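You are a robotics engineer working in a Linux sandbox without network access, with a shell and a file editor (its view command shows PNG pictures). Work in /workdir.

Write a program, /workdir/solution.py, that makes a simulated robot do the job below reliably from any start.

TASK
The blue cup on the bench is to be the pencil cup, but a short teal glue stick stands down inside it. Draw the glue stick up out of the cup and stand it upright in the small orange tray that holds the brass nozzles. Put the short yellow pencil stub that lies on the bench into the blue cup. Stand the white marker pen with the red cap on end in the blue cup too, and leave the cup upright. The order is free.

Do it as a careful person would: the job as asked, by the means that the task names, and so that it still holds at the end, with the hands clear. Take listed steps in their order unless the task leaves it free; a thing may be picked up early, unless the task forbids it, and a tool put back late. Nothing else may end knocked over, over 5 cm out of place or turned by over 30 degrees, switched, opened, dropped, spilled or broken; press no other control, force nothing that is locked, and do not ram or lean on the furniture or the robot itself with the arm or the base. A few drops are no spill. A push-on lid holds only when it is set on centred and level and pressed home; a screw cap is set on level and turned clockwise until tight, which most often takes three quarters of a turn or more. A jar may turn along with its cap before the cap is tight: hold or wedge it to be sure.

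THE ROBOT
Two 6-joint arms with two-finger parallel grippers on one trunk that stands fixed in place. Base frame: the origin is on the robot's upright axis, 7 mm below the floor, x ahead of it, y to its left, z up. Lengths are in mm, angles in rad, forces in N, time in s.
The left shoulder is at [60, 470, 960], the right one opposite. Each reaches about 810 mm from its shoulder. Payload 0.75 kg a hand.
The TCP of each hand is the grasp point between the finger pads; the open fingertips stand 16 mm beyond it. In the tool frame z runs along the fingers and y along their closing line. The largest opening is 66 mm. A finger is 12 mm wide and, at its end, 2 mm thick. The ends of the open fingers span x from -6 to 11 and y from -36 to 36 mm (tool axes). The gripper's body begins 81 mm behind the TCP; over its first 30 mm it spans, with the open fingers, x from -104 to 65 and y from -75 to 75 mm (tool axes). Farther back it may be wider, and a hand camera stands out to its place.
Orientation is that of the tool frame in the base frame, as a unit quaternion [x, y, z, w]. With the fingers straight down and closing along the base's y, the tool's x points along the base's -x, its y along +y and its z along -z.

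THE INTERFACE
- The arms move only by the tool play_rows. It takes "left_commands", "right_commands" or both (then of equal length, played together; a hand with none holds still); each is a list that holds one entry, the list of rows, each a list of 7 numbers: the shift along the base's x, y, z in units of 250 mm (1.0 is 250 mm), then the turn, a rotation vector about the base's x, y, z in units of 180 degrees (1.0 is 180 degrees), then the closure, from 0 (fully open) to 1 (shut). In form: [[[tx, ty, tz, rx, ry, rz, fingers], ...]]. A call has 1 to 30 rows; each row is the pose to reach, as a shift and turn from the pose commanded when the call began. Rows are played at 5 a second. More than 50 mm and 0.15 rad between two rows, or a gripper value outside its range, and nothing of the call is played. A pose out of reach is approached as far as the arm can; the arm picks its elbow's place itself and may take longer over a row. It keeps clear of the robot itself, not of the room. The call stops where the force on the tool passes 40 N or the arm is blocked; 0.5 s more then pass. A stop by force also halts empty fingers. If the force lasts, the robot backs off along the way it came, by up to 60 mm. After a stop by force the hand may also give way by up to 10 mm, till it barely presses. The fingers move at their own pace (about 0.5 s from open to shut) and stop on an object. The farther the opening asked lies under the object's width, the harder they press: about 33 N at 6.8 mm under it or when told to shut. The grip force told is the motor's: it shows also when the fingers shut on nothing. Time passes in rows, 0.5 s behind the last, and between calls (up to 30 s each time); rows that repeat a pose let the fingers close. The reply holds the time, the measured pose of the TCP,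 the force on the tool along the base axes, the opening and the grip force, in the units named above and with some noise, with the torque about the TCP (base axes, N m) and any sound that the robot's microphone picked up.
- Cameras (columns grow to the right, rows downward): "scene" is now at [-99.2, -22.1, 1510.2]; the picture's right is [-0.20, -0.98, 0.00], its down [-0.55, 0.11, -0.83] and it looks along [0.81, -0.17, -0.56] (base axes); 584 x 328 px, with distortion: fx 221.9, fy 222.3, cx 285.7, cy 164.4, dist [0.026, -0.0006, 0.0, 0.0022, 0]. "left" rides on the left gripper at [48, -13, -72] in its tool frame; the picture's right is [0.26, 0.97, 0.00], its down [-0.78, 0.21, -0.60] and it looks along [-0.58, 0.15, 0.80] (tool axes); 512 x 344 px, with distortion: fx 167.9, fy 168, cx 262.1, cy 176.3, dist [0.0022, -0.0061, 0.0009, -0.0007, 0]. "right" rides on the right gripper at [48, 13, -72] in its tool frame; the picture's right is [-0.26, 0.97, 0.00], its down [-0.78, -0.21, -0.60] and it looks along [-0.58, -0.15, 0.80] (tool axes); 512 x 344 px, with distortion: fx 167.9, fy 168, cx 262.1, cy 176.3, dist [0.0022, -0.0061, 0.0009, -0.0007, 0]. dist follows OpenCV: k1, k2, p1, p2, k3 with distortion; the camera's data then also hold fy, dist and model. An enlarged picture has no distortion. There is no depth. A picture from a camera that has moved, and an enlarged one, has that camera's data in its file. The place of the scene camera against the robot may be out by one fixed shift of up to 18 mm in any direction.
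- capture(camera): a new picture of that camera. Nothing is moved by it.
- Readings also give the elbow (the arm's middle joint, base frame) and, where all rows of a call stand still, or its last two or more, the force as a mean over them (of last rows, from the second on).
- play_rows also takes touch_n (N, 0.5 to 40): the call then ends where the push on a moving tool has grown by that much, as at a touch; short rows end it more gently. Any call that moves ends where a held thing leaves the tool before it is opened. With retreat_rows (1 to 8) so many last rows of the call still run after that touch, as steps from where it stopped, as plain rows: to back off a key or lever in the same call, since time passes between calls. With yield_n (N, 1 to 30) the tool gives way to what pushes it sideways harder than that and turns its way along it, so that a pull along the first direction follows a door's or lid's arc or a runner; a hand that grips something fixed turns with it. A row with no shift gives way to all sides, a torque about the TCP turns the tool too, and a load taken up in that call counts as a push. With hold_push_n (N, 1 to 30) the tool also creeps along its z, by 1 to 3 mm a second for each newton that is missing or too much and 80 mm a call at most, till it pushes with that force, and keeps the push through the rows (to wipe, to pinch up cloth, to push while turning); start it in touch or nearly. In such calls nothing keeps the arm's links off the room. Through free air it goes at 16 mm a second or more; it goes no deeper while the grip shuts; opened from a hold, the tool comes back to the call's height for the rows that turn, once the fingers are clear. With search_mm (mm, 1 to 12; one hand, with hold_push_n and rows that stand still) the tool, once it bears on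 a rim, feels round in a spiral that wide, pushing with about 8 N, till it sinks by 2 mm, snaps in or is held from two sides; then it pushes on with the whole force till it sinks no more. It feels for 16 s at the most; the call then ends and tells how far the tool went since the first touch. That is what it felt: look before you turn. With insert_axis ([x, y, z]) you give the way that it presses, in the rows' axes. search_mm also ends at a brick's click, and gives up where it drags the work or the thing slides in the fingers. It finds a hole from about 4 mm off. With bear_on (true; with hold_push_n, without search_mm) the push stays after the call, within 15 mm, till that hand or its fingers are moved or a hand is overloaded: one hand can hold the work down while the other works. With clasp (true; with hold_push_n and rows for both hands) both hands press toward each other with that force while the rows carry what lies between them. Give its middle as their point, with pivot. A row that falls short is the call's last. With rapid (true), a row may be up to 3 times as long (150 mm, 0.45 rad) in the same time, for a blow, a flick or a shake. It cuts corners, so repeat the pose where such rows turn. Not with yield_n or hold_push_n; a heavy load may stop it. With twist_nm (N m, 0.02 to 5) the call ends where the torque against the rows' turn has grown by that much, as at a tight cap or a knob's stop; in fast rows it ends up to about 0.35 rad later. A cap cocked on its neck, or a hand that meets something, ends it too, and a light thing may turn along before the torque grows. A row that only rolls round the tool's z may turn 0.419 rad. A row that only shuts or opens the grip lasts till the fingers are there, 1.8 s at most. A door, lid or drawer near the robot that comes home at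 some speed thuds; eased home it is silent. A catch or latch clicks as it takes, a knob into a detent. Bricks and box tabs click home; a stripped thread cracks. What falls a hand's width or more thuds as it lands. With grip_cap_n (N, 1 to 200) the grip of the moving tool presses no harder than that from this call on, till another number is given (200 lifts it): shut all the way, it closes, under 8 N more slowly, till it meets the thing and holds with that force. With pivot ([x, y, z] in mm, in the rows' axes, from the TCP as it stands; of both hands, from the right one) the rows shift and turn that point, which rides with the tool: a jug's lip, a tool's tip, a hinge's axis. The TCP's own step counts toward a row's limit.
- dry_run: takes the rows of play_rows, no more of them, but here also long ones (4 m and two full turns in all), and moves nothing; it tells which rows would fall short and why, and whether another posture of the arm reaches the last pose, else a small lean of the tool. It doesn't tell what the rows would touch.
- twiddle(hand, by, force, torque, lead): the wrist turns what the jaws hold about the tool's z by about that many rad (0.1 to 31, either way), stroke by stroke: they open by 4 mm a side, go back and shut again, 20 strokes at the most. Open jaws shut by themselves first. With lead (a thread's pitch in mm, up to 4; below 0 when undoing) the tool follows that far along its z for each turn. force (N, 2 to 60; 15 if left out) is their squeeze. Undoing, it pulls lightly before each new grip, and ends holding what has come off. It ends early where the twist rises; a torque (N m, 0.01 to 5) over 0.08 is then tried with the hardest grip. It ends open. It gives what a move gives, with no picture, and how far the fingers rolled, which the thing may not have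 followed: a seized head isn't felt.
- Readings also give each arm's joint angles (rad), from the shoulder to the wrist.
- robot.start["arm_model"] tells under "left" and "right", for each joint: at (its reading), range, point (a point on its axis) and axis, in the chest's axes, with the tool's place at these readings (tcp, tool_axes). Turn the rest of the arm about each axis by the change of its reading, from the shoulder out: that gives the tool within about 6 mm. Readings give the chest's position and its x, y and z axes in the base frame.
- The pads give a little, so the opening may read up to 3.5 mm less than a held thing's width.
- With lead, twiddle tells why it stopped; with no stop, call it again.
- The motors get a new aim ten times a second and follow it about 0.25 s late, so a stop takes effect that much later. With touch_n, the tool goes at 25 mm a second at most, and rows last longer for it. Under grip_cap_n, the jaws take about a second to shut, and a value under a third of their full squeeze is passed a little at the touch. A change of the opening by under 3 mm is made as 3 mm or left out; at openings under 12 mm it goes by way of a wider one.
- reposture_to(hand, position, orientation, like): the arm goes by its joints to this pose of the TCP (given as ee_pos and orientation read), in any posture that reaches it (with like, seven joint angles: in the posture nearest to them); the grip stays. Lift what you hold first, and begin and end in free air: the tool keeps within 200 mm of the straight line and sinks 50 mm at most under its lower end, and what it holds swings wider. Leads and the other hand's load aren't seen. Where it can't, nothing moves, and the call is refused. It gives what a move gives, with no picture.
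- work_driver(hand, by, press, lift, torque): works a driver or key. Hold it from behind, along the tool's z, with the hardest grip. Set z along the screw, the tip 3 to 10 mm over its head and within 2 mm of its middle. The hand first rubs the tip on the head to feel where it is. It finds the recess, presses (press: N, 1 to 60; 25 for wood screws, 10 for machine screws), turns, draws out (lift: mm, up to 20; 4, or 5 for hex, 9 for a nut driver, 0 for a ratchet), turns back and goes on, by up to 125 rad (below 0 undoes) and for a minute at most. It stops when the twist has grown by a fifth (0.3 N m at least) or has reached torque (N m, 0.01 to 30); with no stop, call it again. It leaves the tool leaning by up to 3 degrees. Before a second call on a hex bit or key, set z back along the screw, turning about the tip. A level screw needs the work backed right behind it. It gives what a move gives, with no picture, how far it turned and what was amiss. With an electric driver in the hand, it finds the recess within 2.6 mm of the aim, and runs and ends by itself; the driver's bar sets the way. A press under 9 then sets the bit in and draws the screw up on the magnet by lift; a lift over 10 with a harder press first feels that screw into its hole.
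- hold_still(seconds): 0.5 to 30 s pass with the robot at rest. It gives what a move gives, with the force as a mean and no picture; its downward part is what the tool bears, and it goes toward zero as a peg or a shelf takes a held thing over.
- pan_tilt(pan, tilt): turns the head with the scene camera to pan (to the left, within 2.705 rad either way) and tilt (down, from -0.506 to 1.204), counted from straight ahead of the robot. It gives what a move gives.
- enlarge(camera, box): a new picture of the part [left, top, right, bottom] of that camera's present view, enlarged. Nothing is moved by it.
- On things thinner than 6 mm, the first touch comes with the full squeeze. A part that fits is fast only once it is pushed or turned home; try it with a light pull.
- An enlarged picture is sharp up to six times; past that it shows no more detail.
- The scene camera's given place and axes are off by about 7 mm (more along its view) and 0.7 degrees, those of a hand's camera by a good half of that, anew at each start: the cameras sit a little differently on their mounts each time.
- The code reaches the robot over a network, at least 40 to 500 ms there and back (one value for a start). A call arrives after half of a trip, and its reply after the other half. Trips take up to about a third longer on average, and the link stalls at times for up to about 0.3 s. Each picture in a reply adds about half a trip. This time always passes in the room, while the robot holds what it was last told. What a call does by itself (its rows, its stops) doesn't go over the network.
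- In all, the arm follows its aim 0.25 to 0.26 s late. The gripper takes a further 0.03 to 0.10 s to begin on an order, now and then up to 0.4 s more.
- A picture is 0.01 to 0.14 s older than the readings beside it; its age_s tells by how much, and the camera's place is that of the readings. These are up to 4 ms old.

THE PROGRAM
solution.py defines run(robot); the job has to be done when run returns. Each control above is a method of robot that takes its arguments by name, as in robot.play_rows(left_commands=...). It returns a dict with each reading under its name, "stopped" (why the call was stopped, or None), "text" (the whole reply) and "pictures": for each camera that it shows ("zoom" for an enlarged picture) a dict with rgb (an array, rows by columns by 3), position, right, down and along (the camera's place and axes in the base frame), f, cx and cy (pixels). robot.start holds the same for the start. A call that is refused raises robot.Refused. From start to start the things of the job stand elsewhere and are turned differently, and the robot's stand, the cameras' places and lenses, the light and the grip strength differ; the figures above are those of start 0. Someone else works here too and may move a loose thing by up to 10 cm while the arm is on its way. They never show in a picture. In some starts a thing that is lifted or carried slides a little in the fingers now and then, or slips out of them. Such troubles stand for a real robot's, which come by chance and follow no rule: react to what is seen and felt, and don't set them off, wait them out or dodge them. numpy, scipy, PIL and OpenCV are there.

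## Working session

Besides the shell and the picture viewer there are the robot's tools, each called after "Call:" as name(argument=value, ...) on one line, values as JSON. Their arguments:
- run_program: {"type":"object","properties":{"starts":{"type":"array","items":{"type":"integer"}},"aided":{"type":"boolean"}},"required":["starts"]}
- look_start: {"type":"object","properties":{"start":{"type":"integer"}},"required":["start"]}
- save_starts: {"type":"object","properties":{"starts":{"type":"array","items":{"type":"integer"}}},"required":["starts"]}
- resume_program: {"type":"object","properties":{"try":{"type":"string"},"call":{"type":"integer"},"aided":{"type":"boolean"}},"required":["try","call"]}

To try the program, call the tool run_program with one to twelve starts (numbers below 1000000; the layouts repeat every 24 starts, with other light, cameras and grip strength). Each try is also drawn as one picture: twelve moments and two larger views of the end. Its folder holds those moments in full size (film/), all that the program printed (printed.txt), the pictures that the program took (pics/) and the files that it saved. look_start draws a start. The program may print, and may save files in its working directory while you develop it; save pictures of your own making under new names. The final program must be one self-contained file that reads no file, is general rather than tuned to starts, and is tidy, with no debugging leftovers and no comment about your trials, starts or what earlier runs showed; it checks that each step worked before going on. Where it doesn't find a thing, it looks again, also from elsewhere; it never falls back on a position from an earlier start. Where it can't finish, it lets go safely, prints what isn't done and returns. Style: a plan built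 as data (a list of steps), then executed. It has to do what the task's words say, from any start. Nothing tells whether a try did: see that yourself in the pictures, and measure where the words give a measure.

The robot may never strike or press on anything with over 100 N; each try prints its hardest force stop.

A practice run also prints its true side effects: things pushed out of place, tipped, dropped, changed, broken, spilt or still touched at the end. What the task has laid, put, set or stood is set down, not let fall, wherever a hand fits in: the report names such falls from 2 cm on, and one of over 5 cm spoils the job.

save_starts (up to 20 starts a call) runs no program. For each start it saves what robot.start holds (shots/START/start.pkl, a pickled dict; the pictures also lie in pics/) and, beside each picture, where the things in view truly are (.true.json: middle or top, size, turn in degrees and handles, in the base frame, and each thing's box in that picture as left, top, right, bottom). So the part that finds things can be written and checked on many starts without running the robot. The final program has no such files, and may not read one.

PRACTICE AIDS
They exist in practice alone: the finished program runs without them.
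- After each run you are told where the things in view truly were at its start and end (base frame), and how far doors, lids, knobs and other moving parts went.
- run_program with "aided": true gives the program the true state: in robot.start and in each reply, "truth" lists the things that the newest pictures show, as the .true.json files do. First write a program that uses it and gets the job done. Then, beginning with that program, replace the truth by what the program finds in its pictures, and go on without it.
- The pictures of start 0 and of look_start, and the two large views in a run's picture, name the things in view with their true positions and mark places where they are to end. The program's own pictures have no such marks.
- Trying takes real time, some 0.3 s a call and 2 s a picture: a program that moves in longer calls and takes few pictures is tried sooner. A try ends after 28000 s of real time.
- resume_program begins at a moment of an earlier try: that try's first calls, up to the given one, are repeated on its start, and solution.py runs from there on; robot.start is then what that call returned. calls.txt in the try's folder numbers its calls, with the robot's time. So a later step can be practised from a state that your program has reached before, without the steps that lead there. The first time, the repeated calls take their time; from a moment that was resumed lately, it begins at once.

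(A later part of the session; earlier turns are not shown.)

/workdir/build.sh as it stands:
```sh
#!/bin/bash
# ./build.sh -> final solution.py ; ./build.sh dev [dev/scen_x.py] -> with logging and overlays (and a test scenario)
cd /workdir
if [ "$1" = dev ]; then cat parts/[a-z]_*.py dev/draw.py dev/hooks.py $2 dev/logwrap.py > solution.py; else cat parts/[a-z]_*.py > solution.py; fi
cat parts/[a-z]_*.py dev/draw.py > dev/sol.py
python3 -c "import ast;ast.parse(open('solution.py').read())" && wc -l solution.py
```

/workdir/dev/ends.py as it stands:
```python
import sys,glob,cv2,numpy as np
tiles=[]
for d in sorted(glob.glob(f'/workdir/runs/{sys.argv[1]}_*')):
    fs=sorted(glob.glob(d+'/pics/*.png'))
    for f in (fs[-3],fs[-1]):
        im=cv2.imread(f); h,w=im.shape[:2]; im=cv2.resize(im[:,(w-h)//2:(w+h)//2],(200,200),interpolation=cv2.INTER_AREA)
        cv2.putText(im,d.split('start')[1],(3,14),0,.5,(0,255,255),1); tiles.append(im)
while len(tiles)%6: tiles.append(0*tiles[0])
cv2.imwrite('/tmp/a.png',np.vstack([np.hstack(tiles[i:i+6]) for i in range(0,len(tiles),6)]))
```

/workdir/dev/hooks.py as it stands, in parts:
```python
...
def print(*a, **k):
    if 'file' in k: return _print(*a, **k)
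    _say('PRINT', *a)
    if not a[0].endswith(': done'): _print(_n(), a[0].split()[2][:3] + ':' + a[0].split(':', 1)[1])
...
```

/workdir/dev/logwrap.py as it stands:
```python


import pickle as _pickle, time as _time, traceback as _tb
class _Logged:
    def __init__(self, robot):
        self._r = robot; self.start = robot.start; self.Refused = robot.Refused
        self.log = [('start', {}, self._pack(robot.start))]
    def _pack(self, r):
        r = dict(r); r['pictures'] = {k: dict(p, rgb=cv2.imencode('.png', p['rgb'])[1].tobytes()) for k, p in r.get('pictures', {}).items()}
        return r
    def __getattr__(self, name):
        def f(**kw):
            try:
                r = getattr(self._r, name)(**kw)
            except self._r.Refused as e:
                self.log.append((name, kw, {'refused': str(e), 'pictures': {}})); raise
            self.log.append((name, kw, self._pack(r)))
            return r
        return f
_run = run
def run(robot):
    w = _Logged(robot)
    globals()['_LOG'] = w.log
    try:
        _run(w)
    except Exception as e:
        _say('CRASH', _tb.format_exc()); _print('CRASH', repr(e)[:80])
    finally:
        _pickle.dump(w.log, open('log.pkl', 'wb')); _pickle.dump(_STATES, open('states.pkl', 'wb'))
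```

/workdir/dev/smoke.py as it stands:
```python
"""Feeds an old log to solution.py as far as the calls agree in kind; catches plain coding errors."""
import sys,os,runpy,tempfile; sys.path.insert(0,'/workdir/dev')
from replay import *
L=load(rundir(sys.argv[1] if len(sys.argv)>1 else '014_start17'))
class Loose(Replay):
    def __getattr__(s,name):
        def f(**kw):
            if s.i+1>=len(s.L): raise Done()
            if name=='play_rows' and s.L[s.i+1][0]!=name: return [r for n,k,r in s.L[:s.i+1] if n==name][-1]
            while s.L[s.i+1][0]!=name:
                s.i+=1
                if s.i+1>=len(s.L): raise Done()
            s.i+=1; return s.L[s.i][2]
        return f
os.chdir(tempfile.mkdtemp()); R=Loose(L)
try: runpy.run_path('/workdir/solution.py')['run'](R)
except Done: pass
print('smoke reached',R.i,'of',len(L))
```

```bash
cd /workdir && python3 dev/smoke.py 024_start114 | tail -3; for t in "glue stick" "pencil stub" "marker pen"; do echo "$t: $(grep -c "the $t slipped" runs/0[12]*/printed.txt | grep -v ':0' | sed 's/runs\///;s/\/printed.txt//' | tr '\n' ' ')"; done; ls -d runs/0[12]* | wc -l; sed -n 1,40p dev/slips.py
```

```text
put the pencil stub into the cup: done
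stand the marker pen in the cup: done
smoke reached 160 of 161
glue stick: 020_start67:1 020_start69:1 020_start70:1 020_start71:1 020_start72:1 020_start73:1 
pencil stub: 017_start54:1 019_start66:1 020_start67:1 020_start69:1 020_start70:1 020_start71:1 020_start72:1 020_start73:1 021_start77:4 
marker pen: 013_start10:1 016_start20:1 017_start20:1 018_start53:1 018_start63:1 018_start65:1 019_start53:1 019_start66:1 020_start67:1 020_start69:1 020_start70:2 020_start71:1 020_start72:1 020_start73:1 021_start76:1 022_start101:2 023_start105:1 024_start122:2 026_start147:1 028_start1009:1 029_start1021:1 029_start1022:3 029_start1027:1 
140
import sys,re; sys.path.insert(0,'/workdir/dev')
from replay import *
for d in sorted(glob.glob('/workdir/runs/*')):
    if int(os.path.basename(d)[:3])<int(sys.argv[1]) or not os.path.exists(d+'/dbg.txt'): continue
    lines=open(d+'/dbg.txt').read().split('\n'); L=None
    for i,l in enumerate(lines):
        if 'slipped' in l:
            L=L or pickle.load(open(d+'/log.pkl','rb')); n=int(l[1:l.index(']')]); name=l.split(': the ')[1].split()[0]
            def tr(rng):
                for k in rng:
                    for t in L[k][2].get('truth',[]):
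                        if name in t['name'] and 'centre' in t and L[k][0] in('capture','enlarge'): return t['centre'],t.get('yaw')
            g=[x for x in lines[:i] if re.search(r'grip \w+ 0 ',x)][-1]; G=[x for x in lines[:i] if 'GRASP' in x][-1]; gn=int(g[1:g.index(']')]); side=g.split()[2]
            print(os.path.basename(d),G.split('GRASP')[1],'|',g.split('->')[1],'calls',n-gn,'dt %.1f'%(L[n][2]['t']-L[gn][2]['t']),'dz %.0f'%(L[n][2][side+'_ee_pos'][2]-L[gn][2][side+'_ee_pos'][2]),(L[n][2].get('stopped') or '')[:18],tr(range(gn,0,-1)),tr(range(n+1,len(L))))
```

```bash
cd /workdir; python3 dev/slips.py 13 | grep -v "^020\|^021" | cut -c1-200; python3 - <<'E'
import cv2,glob,numpy as np,os
d='runs/029_start1022/pics'
print(' '.join(os.path.basename(f)[:-4].replace('_zoom','') for f in sorted(glob.glob(d+'/*.png')) if 125<int(os.path.basename(f)[:3])<250))
E
```

```text
013_start10  marker pen right 4.1 40.0 slant -35 |  15.6 calls 2 dt 4.8 dz 54 stopped in row 6 ( ([620.0, -132.0, 869.0], 42.0) ([609.0, -129.0, 869.0], 45.0)
016_start20  marker pen right 0.9 40.0 slant 35 |  19.1 calls 1 dt 2.3 dz 23 stopped in row 6 ( ([310.0, -494.0, 875.0], 144.0) ([307.0, -498.0, 875.0], 143.0)
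017_start20  marker pen right 1.3 40.0 slant 35 |  18.8 calls 2 dt 6.4 dz 141 stopped in row 15  ([378.0, -560.0, 875.0], 144.0) ([332.0, -486.0, 874.0], 117.0)
017_start54  pencil stub left 10.8 35.0 slant 30 |  11.6 calls 1 dt 2.3 dz 24 stopped in row 6 ( ([433.0, 115.0, 873.0], -136.0) ([429.0, 116.0, 873.0], -139.0)
018_start53  marker pen right 26.7 40.0 slant -15 |  14.8 calls 2 dt 3.8 dz 91 stopped in row 7 ( ([638.0, -82.0, 870.0], -33.0) ([616.0, -13.0, 870.0], 10.0)
018_start63  marker pen right 3.2 40.0 slant 25 |  19.2 calls 2 dt 5.1 dz 84 stopped in row 8 ( ([578.0, -291.0, 876.0], 98.0) ([589.0, -241.0, 875.0], 89.0)
018_start65  marker pen right 0.6 40.0 slant 35 |  16.8 calls 1 dt 1.8 dz 19  ([463.0, -129.0, 873.0], -65.0) ([467.0, -128.0, 873.0], -67.0)
019_start53  marker pen right 22.1 40.0 slant 0 |  15.4 calls 1 dt 2.4 dz 24 stopped in row 6 ( ([638.0, -82.0, 870.0], -33.0) ([641.0, -67.0, 871.0], -31.0)
019_start66  pencil stub left 10.0 35.0 slant 35 |  11.9 calls 1 dt 2.5 dz 24 stopped in row 6 ( ([411.0, 38.0, 868.0], -137.0) ([407.0, 41.0, 868.0], -137.0)
019_start66  marker pen left 0.7 40.0 slant 35 |  19.0 calls 1 dt 2.4 dz 22 stopped in row 6 ( ([387.0, 45.0, 874.0], 91.0) ([377.0, 45.0, 875.0], 90.0)
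022_start101  marker pen right 57.3 30.0 slant 10 |  15.8 calls 2 dt 6.0 dz 120 stopped in row 13  ([585.0, -79.0, 869.0], -31.0) ([504.0, -57.0, 869.0], -15.0)
022_start101  marker pen right 57.2 30.0 slant 10 |  16.2 calls 5 dt 11.1 dz 189 stopped in row 8 ( ([508.0, -43.0, 871.0], -14.0) ([550.0, 26.0, 928.0], -19.0)
023_start105  marker pen right 4.9 40.0 slant 30 |  19.0 calls 1 dt 2.2 dz 22 stopped in row 6 ( ([595.0, -101.0, 870.0], -163.0) ([594.0, -100.0, 870.0], -161.0)
024_start122  marker pen right 0.8 40.0 slant 35 |  19.2 calls 2 dt 4.1 dz 60 stopped in row 6 ( ([542.0, -167.0, 861.0], 175.0) ([541.0, -83.0, 860.0], 176.0)
024_start122  marker pen right 0.8 40.0 slant 35 |  17.2 calls 2 dt 5.2 dz 88 stopped in row 11  ([541.0, -83.0, 860.0], 176.0) ([511.0, -48.0, 860.0], 171.0)
026_start147  marker pen right 1.9 40.0 slant 30 |  18.7 calls 2 dt 4.4 dz 57 stopped in row 7 ( ([612.0, -243.0, 864.0], -166.0) ([600.0, -235.0, 865.0], -178.0)
137 138 139 141 146 147_right 149 150 152 153 177 178 179 183 184_right 187 188 190 191 209 210 211 216 217_right 219 220 222 223 245 246 247
```

```bash
cd /workdir && ./build.sh && cp solution.py /tmp/final_v2.py && awk 'length>120' solution.py | wc -l && diff /tmp/final_v1.py solution.py
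```

```text
1689 solution.py
0
161c161
<     """Points along the edges of a box."""
---
>     """Points on the faces of a box."""
163c163
<     return points[(points[..., None] == spans).sum(axis=(1, 2)) >= 2]
---
>     return points[(points[..., None] == spans).any(axis=(1, 2))]
1310c1310
<     """A cost of tool poses at which the hand comes near the bench or a thing other than the rod."""
---
>     """A cost of tool poses at which the hand nears the bench or a thing other than the rod. A touch rules one out."""
1313,1315c1313,1315
<     near_things = shortfall(world.distance(swept, [rod]) / np.interp(back, [0, 50, 100], [5, 7, 22]), 1, 0.16)
<     near_bench = shortfall(swept[:, back > 45, 2] - world.bench(), 27, 4)
<     return near_things.max(axis=1) + near_bench.max(axis=1)
---
>     room = (world.distance(swept, [rod]) / np.interp(back, [0, 50, 100], [5, 7, 22])).min(axis=1)
>     height = swept[:, back > 45, 2].min(axis=1) - world.bench()
>     return shortfall(room, 1, 0.16) + shortfall(room, 0.35, 0.02) + shortfall(height, 27, 4)
1682a1683,1684
>             if step.vessel not in self.world.berths:
>                 amiss[step] = f"the {step.vessel.name} isn't seen standing"
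```

Call:
run_program(starts=[1032,1033,1034,1035,1036,1037,1038,1039,1040,1041,1042,1043])

```text
start 1032: the program ran to its end; ended at 228 s after 155 calls; force stops 0; side effects: none; picture: runs/030_start1032/film.png
truly, at the start (base frame, mm): glue stick middle [531.0, 19.0, 925.0], turned -132.0 degrees; screw tray top [539.0, 292.0, 870.0], turned 125.0 degrees; carpenter pencil middle [502.0, 121.0, 871.0], turned -121.0 degrees; printed cup middle [531.0, 19.0, 905.0], turned -132.0 degrees; marker pen middle [629.0, -151.0, 876.0], turned 36.0 degrees; screw tray middle [539.0, 292.0, 880.0], turned 125.0 degrees; ball bearing middle [627.0, 108.0, 871.0], turned -132.0 degrees; ball bearing middle [656.0, 81.0, 871.0], turned -132.0 degrees
truly, at the end (base frame, mm): glue stick middle [542.0, 259.0, 920.0], turned -159.0 degrees; screw tray top [539.0, 292.0, 870.0], turned 125.0 degrees; carpenter pencil middle [545.0, 8.0, 906.0], turned 51.0 degrees; printed cup middle [532.0, 19.0, 905.0], turned -133.0 degrees; marker pen middle [515.0, 23.0, 944.0], turned -10.0 degrees; screw tray middle [539.0, 292.0, 880.0], turned 125.0 degrees
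truly, parts that move: press ram slides from 0 (shut) to 62 (open) mm: -0 at the start, -0 to -0 on the way, -0 at the end; press lever turns from 0 (shut) to 110 (open) degrees: -0 at the start, -0 to -0 on the way, -0 at the end
stand the glue stick in the tray: done
put the pencil stub into the cup: done
stand the marker pen in the cup: done

start 1033: the program ran to its end; ended at 284 s after 173 calls; force stops 0; side effects: none; picture: runs/030_start1033/film.png
truly, at the start (base frame, mm): glue stick middle [525.0, -45.0, 915.0], turned -131.0 degrees; screw tray top [496.0, 184.0, 861.0], turned -123.0 degrees; carpenter pencil middle [398.0, 53.0, 861.0], turned -53.0 degrees; printed cup middle [525.0, -45.0, 896.0], turned -131.0 degrees; marker pen middle [646.0, -197.0, 867.0], turned 117.0 degrees; screw tray middle [496.0, 184.0, 870.0], turned -123.0 degrees; ball bearing middle [618.0, 47.0, 861.0], turned -131.0 degrees
truly, at the end (base frame, mm): glue stick middle [525.0, 200.0, 910.0], turned -49.0 degrees; screw tray top [496.0, 184.0, 861.0], turned -123.0 degrees; carpenter pencil middle [542.0, -34.0, 898.0], turned 129.0 degrees; printed cup middle [527.0, -48.0, 896.0], turned -131.0 degrees; marker pen middle [518.0, -57.0, 935.0], turned 73.0 degrees; brass nozzle middle [496.0, 199.0, 866.0], turned -133.0 degrees; brass nozzle middle [483.0, 178.0, 866.0], turned -133.0 degrees; screw tray middle [496.0, 184.0, 870.0], turned -123.0 degrees; press ram middle [694.0, 337.0, 1021.0], slid to -0.0 (shut 0.0, open 62.0)
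truly, parts that move: press ram slides from 0 (shut) to 62 (open) mm: -0 at the start, -0 to -0 on the way, -0 at the end; press lever turns from 0 (shut) to 110 (open) degrees: -0 at the start, -0 to -0 on the way, -0 at the end
stand the glue stick in the tray: done
put the pencil stub into the cup: done
stand the marker pen in the cup: done

start 1034: the program ran to its end; ended at 198 s after 163 calls; force stops 0; side effects: none; picture: runs/030_start1034/film.png
truly, at the start (base frame, mm): glue stick middle [536.0, 27.0, 909.0], turned -132.0 degrees; screw tray top [479.0, 129.0, 855.0], turned -22.0 degrees; carpenter pencil middle [409.0, 172.0, 855.0], turned 140.0 degrees; printed cup middle [536.0, 27.0, 889.0], turned -132.0 degrees; marker pen middle [542.0, -167.0, 861.0], turned 175.0 degrees; screw tray middle [479.0, 129.0, 864.0], turned -22.0 degrees; ball bearing middle [631.0, 116.0, 855.0], turned -132.0 degrees
truly, at the end (base frame, mm): glue stick middle [460.0, 151.0, 904.0], turned -114.0 degrees; screw tray top [479.0, 129.0, 855.0], turned -22.0 degrees; carpenter pencil middle [552.0, 9.0, 892.0], turned -136.0 degrees; printed cup middle [539.0, 25.0, 889.0], turned -136.0 degrees; marker pen middle [533.0, 35.0, 928.0], turned 74.0 degrees
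truly, parts that move: press ram slides from 0 (shut) to 62 (open) mm: -0 at the start, -0 to -0 on the way, -0 at the end; press lever turns from 0 (shut) to 110 (open) degrees: -0 at the start, -0 to -0 on the way, -0 at the end
stand the glue stick in the tray: done
put the pencil stub into the cup: done
stand the marker pen in the cup: done

start 1035: the program ran to its end; ended at 225 s after 158 calls; force stops 0; side effects: none; picture: runs/030_start1035/film.png
truly, at the start (base frame, mm): glue stick middle [505.0, -32.0, 913.0], turned -137.0 degrees; screw tray top [480.0, 138.0, 858.0], turned 98.0 degrees; carpenter pencil middle [321.0, 11.0, 859.0], turned 19.0 degrees; printed cup middle [505.0, -32.0, 893.0], turned -137.0 degrees; marker pen middle [612.0, -243.0, 864.0], turned -166.0 degrees; screw tray middle [480.0, 138.0, 868.0], turned 98.0 degrees; brass nozzle middle [486.0, 151.0, 863.0], turned 88.0 degrees; ball bearing middle [606.0, 50.0, 859.0], turned -137.0 degrees; ball bearing middle [634.0, 21.0, 859.0], turned -137.0 degrees
truly, at the end (base frame, mm): glue stick middle [467.0, 108.0, 908.0], turned 144.0 degrees; screw tray top [480.0, 138.0, 858.0], turned 98.0 degrees; carpenter pencil middle [523.0, -19.0, 895.0], turned 126.0 degrees; printed cup middle [507.0, -31.0, 893.0], turned -136.0 degrees; marker pen middle [499.0, -41.0, 932.0], turned -7.0 degrees
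truly, parts that move: press ram slides from 0 (shut) to 62 (open) mm: -0 at the start, -0 to -0 on the way, -0 at the end; press lever turns from 0 (shut) to 110 (open) degrees: -0 at the start, -0 to -0 on the way, -0 at the end
stand the glue stick in the tray: done
put the pencil stub into the cup: done
stand the marker pen in the cup: done

start 1036: the program ran to its end; ended at 206 s after 154 calls; force stops 0; side effects: none; picture: runs/030_start1036/film.png
truly, at the start (base frame, mm): glue stick middle [522.0, 30.0, 910.0], turned -134.0 degrees; screw tray top [522.0, 253.0, 856.0], turned -62.0 degrees; carpenter pencil middle [420.0, 27.0, 856.0], turned -56.0 degrees; printed cup middle [522.0, 30.0, 890.0], turned -134.0 degrees; marker pen middle [624.0, -216.0, 862.0], turned 166.0 degrees; screw tray middle [522.0, 253.0, 865.0], turned -62.0 degrees; ball bearing middle [620.0, 116.0, 856.0], turned -134.0 degrees; ball bearing middle [649.0, 88.0, 856.0], turned -134.0 degrees
truly, at the end (base frame, mm): glue stick middle [527.0, 285.0, 905.0], turned -143.0 degrees; screw tray top [522.0, 253.0, 856.0], turned -62.0 degrees; carpenter pencil middle [536.0, 15.0, 892.0], turned 42.0 degrees; printed cup middle [523.0, 30.0, 890.0], turned -135.0 degrees; marker pen middle [515.0, 43.0, 929.0], turned 39.0 degrees; brass nozzle middle [510.0, 261.0, 861.0], turned -72.0 degrees; screw tray middle [522.0, 253.0, 865.0], turned -62.0 degrees; brass nozzle middle [521.0, 239.0, 861.0], turned -72.0 degrees
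truly, parts that move: press ram slides from 0 (shut) to 62 (open) mm: -0 at the start, -0 to -0 on the way, -0 at the end; press lever turns from 0 (shut) to 110 (open) degrees: -0 at the start, -0 to -0 on the way, -0 at the end
stand the glue stick in the tray: done
put the pencil stub into the cup: done
stand the marker pen in the cup: done

start 1037: the program ran to its end; ended at 245 s after 165 calls; force stops 0; side effects: none; picture: runs/030_start1037/film.png
truly, at the start (base frame, mm): glue stick middle [551.0, 20.0, 919.0], turned -95.0 degrees; screw tray top [407.0, 248.0, 864.0], turned -78.0 degrees; carpenter pencil middle [385.0, 143.0, 865.0], turned -10.0 degrees; printed cup middle [551.0, 20.0, 899.0], turned -95.0 degrees; marker pen middle [638.0, -82.0, 870.0], turned -33.0 degrees; brass nozzle middle [403.0, 234.0, 869.0], turned -88.0 degrees; brass nozzle middle [398.0, 259.0, 869.0], turned -88.0 degrees; screw tray middle [407.0, 248.0, 874.0], turned -78.0 degrees; press ram middle [468.0, 429.0, 1024.0], slid to -0.0 (shut 0.0, open 62.0); press lever middle [509.0, 468.0, 1121.0], turned to -0.0 degrees (shut 0.0, open 110.0); sanding block middle [547.0, 302.0, 876.0], turned -95.0 degrees; ball bearing middle [573.0, 149.0, 865.0], turned -95.0 degrees; printed wheel middle [589.0, 217.0, 867.0], turned -95.0 degrees; ball bearing middle [613.0, 145.0, 865.0], turned -95.0 degrees; cleaning cloth middle [295.0, 295.0, 727.0], its own corners [[300.0, 408.0, 648.0], [281.0, 181.0, 656.0], [294.0, 188.0, 656.0], [306.0, 415.0, 663.0]], 9% lying open
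truly, at the end (base frame, mm): glue stick middle [419.0, 277.0, 914.0], turned 45.0 degrees; screw tray top [408.0, 248.0, 864.0], turned -78.0 degrees; carpenter pencil middle [572.0, 1.0, 902.0], turned 51.0 degrees; printed cup middle [553.0, 18.0, 899.0], turned -97.0 degrees; marker pen middle [543.0, 21.0, 938.0], turned 53.0 degrees; press ram middle [468.0, 429.0, 1024.0], slid to -0.0 (shut 0.0, open 62.0); press lever middle [509.0, 468.0, 1121.0], turned to -0.0 degrees (shut 0.0, open 110.0); screw tray middle [408.0, 248.0, 874.0], turned -78.0 degrees; sanding block middle [547.0, 302.0, 876.0], turned -95.0 degrees; cleaning cloth middle [295.0, 295.0, 727.0], its own corners [[300.0, 408.0, 648.0], [281.0, 181.0, 656.0], [294.0, 188.0, 656.0], [306.0, 415.0, 663.0]], 9% lying open; steel cup middle [637.0, 414.0, 891.0], turned -95.0 degrees
truly, parts that move: press ram slides from 0 (shut) to 62 (open) mm: -0 at the start, -0 to -0 on the way, -0 at the end; press lever turns from 0 (shut) to 110 (open) degrees: -0 at the start, -0 to -0 on the way, -0 at the end
stand the glue stick in the tray: done
put the pencil stub into the cup: done
stand the marker pen in the cup: done

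start 1038: the program ran to its end; ended at 212 s after 159 calls; force stops 0; side effects: none; picture: runs/030_start1038/film.png
truly, at the start (base frame, mm): glue stick middle [547.0, 23.0, 927.0], turned -129.0 degrees; screw tray top [538.0, 267.0, 872.0], turned 63.0 degrees; carpenter pencil middle [433.0, 115.0, 873.0], turned -136.0 degrees; printed cup middle [547.0, 23.0, 907.0], turned -129.0 degrees; marker pen middle [567.0, -138.0, 878.0], turned 117.0 degrees; screw tray middle [538.0, 267.0, 882.0], turned 63.0 degrees
truly, at the end (base frame, mm): glue stick middle [512.0, 250.0, 922.0], turned 146.0 degrees; carpenter pencil middle [560.0, 11.0, 908.0], turned 46.0 degrees; printed cup middle [548.0, 23.0, 907.0], turned -129.0 degrees; marker pen middle [534.0, 37.0, 946.0], turned 82.0 degrees; screw tray middle [538.0, 267.0, 882.0], turned 63.0 degrees; brass nozzle middle [539.0, 252.0, 877.0], turned 53.0 degrees; press ram middle [709.0, 408.0, 1032.0], slid to -0.0 (shut 0.0, open 62.0)
truly, parts that move: press ram slides from 0 (shut) to 62 (open) mm: -0 at the start, -0 to -0 on the way, -0 at the end; press lever turns from 0 (shut) to 110 (open) degrees: -0 at the start, -0 to -0 on the way, -0 at the end
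stand the glue stick in the tray: done
put the pencil stub into the cup: done
stand the marker pen in the cup: done

start 1039: the program ran to its end; ended at 199 s after 156 calls; force stops 0; side effects: none; picture: runs/030_start1039/film.png
truly, at the start (base frame, mm): glue stick middle [541.0, 64.0, 926.0], turned -134.0 degrees; screw tray top [578.0, 307.0, 872.0], turned -125.0 degrees; carpenter pencil middle [478.0, 137.0, 872.0], turned -9.0 degrees; printed cup middle [541.0, 64.0, 906.0], turned -134.0 degrees; marker pen middle [485.0, 5.0, 878.0], turned -33.0 degrees; screw tray middle [578.0, 307.0, 881.0], turned -125.0 degrees; ball bearing middle [639.0, 151.0, 872.0], turned -134.0 degrees
truly, at the end (base frame, mm): glue stick middle [608.0, 320.0, 921.0], turned -87.0 degrees; screw tray top [578.0, 307.0, 872.0], turned -125.0 degrees; carpenter pencil middle [560.0, 53.0, 908.0], turned -118.0 degrees; printed cup middle [542.0, 63.0, 906.0], turned -135.0 degrees; marker pen middle [532.0, 70.0, 945.0], turned -4.0 degrees; brass nozzle middle [565.0, 302.0, 877.0], turned -135.0 degrees; screw tray middle [578.0, 307.0, 881.0], turned -125.0 degrees
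truly, parts that move: press ram slides from 0 (shut) to 62 (open) mm: -0 at the start, -0 to -0 on the way, -0 at the end; press lever turns from 0 (shut) to 110 (open) degrees: -0 at the start, -0 to -0 on the way, -0 at the end
stand the glue stick in the tray: done
put the pencil stub into the cup: done
stand the marker pen in the cup: done

start 1040: the program ran to its end; ended at 341 s after 200 calls; force stops 0; side effects: none; picture: runs/030_start1040/film.png
truly, at the start (base frame, mm): glue stick middle [504.0, -10.0, 926.0], turned -128.0 degrees; screw tray top [450.0, 192.0, 871.0], turned -85.0 degrees; carpenter pencil middle [454.0, -77.0, 872.0], turned 13.0 degrees; printed cup middle [504.0, -10.0, 906.0], turned -128.0 degrees; marker pen middle [511.0, -165.0, 878.0], turned 22.0 degrees; brass nozzle middle [444.0, 179.0, 876.0], turned -95.0 degrees; brass nozzle middle [442.0, 204.0, 876.0], turned -95.0 degrees; screw tray middle [450.0, 192.0, 881.0], turned -85.0 degrees; ball bearing middle [592.0, 86.0, 872.0], turned -128.0 degrees
truly, at the end (base frame, mm): glue stick middle [467.0, 221.0, 921.0], turned -88.0 degrees; screw tray top [450.0, 192.0, 871.0], turned -85.0 degrees; carpenter pencil middle [517.0, 6.0, 908.0], turned 139.0 degrees; printed cup middle [505.0, -9.0, 906.0], turned -126.0 degrees; marker pen middle [496.0, -15.0, 945.0], turned 48.0 degrees; press ram middle [657.0, 378.0, 1031.0], slid to -0.0 (shut 0.0, open 62.0); screw tray middle [450.0, 192.0, 881.0], turned -85.0 degrees; press lever middle [712.0, 389.0, 1129.0], turned to -0.0 degrees (shut 0.0, open 110.0); cleaning cloth middle [439.0, 360.0, 734.0], its own corners [[504.0, 452.0, 656.0], [365.0, 272.0, 663.0], [379.0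, 271.0, 664.0], [513.0, 454.0, 670.0]], 9% lying open
truly, parts that move: press ram slides from 0 (shut) to 62 (open) mm: -0 at the start, -0 to -0 on the way, -0 at the end; press lever turns from 0 (shut) to 110 (open) degrees: -0 at the start, -0 to -0 on the way, -0 at the end
stand the marker pen in the cup: the marker pen slipped out of the fingers
stand the marker pen in the cup: the marker pen is not where it was
stand the glue stick in the tray: done
put the pencil stub into the cup: done
stand the marker pen in the cup: done

start 1041: the program ran to its end; ended at 257 s after 158 calls; force stops 0; side effects: none; picture: runs/030_start1041/film.png
truly, at the start (base frame, mm): glue stick middle [550.0, 89.0, 919.0], turned -132.0 degrees; screw tray top [505.0, 237.0, 864.0], turned 130.0 degrees; carpenter pencil middle [439.0, 186.0, 865.0], turned 60.0 degrees; printed cup middle [550.0, 89.0, 899.0], turned -132.0 degrees; marker pen middle [595.0, -101.0, 870.0], turned -163.0 degrees; screw tray middle [505.0, 237.0, 874.0], turned 130.0 degrees; ball bearing middle [645.0, 178.0, 865.0], turned -132.0 degrees; ball bearing middle [674.0, 151.0, 865.0], turned -132.0 degrees
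truly, at the end (base frame, mm): glue stick middle [510.0, 206.0, 914.0], turned -97.0 degrees; screw tray top [505.0, 237.0, 864.0], turned 130.0 degrees; carpenter pencil middle [566.0, 76.0, 901.0], turned -128.0 degrees; printed cup middle [550.0, 89.0, 899.0], turned -133.0 degrees; marker pen middle [541.0, 95.0, 938.0], turned 70.0 degrees; brass nozzle middle [503.0, 252.0, 869.0], turned 120.0 degrees; screw tray middle [505.0, 237.0, 874.0], turned 130.0 degrees; brass nozzle middle [519.0, 232.0, 869.0], turned 120.0 degrees
truly, parts that move: press ram slides from 0 (shut) to 62 (open) mm: -0 at the start, -0 to -0 on the way, -0 at the end; press lever turns from 0 (shut) to 110 (open) degrees: -0 at the start, -0 to -0 on the way, -0 at the end
stand the glue stick in the tray: done
put the pencil stub into the cup: done
stand the marker pen in the cup: done

start 1042: the program ran to its end; ended at 243 s after 165 calls; force stops 0; side effects: none; picture: runs/030_start1042/film.png
truly, at the start (base frame, mm): glue stick middle [519.0, -11.0, 917.0], turned -136.0 degrees; screw tray top [579.0, 253.0, 862.0], turned 65.0 degrees; carpenter pencil middle [445.0, 42.0, 863.0], turned -143.0 degrees; printed cup middle [519.0, -11.0, 897.0], turned -136.0 degrees; marker pen middle [620.0, -133.0, 869.0], turned 42.0 degrees; screw tray middle [579.0, 253.0, 872.0], turned 65.0 degrees
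truly, at the end (base frame, mm): glue stick middle [576.0, 283.0, 912.0], turned 174.0 degrees; screw tray top [579.0, 253.0, 862.0], turned 65.0 degrees; carpenter pencil middle [532.0, -25.0, 899.0], turned 39.0 degrees; printed cup middle [518.0, -10.0, 897.0], turned -136.0 degrees; marker pen middle [510.0, 3.0, 936.0], turned 69.0 degrees; screw tray middle [579.0, 253.0, 872.0], turned 65.0 degrees
truly, parts that move: press ram slides from 0 (shut) to 62 (open) mm: -0 at the start, -0 to -0 on the way, -0 at the end; press lever turns from 0 (shut) to 110 (open) degrees: -0 at the start, -0 to -0 on the way, -0 at the end
stand the glue stick in the tray: done
put the pencil stub into the cup: done
stand the marker pen in the cup: done

start 1043: the program ran to its end; ended at 220 s after 155 calls; force stops 0; side effects: none; picture: runs/030_start1043/film.png
truly, at the start (base frame, mm): glue stick middle [519.0, -6.0, 910.0], turned -134.0 degrees; screw tray top [580.0, 292.0, 855.0], turned -159.0 degrees; carpenter pencil middle [467.0, 113.0, 856.0], turned 116.0 degrees; printed cup middle [519.0, -6.0, 890.0], turned -134.0 degrees; marker pen middle [609.0, -254.0, 861.0], turned 11.0 degrees; screw tray middle [580.0, 292.0, 865.0], turned -159.0 degrees; ball bearing middle [616.0, 82.0, 856.0], turned -134.0 degrees; ball bearing middle [645.0, 54.0, 856.0], turned -134.0 degrees; printed wheel middle [671.0, 126.0, 858.0], turned -134.0 degrees
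truly, at the end (base frame, mm): glue stick middle [586.0, 275.0, 905.0], turned -134.0 degrees; screw tray top [580.0, 292.0, 855.0], turned -159.0 degrees; carpenter pencil middle [535.0, -22.0, 892.0], turned -136.0 degrees; printed cup middle [521.0, -7.0, 890.0], turned -133.0 degrees; marker pen middle [511.0, 4.0, 929.0], turned 92.0 degrees; screw tray middle [580.0, 292.0, 865.0], turned -159.0 degrees
truly, parts that move: press ram slides from 0 (shut) to 62 (open) mm: -0 at the start, -0 to -0 on the way, -0 at the end; press lever turns from 0 (shut) to 110 (open) degrees: -0 at the start, -0 to -0 on the way, -0 at the end
stand the glue stick in the tray: done
put the pencil stub into the cup: done
stand the marker pen in the cup: done
```

```bash
cd /workdir; python3 dev/ends.py 030
```

```text
(no output)
```

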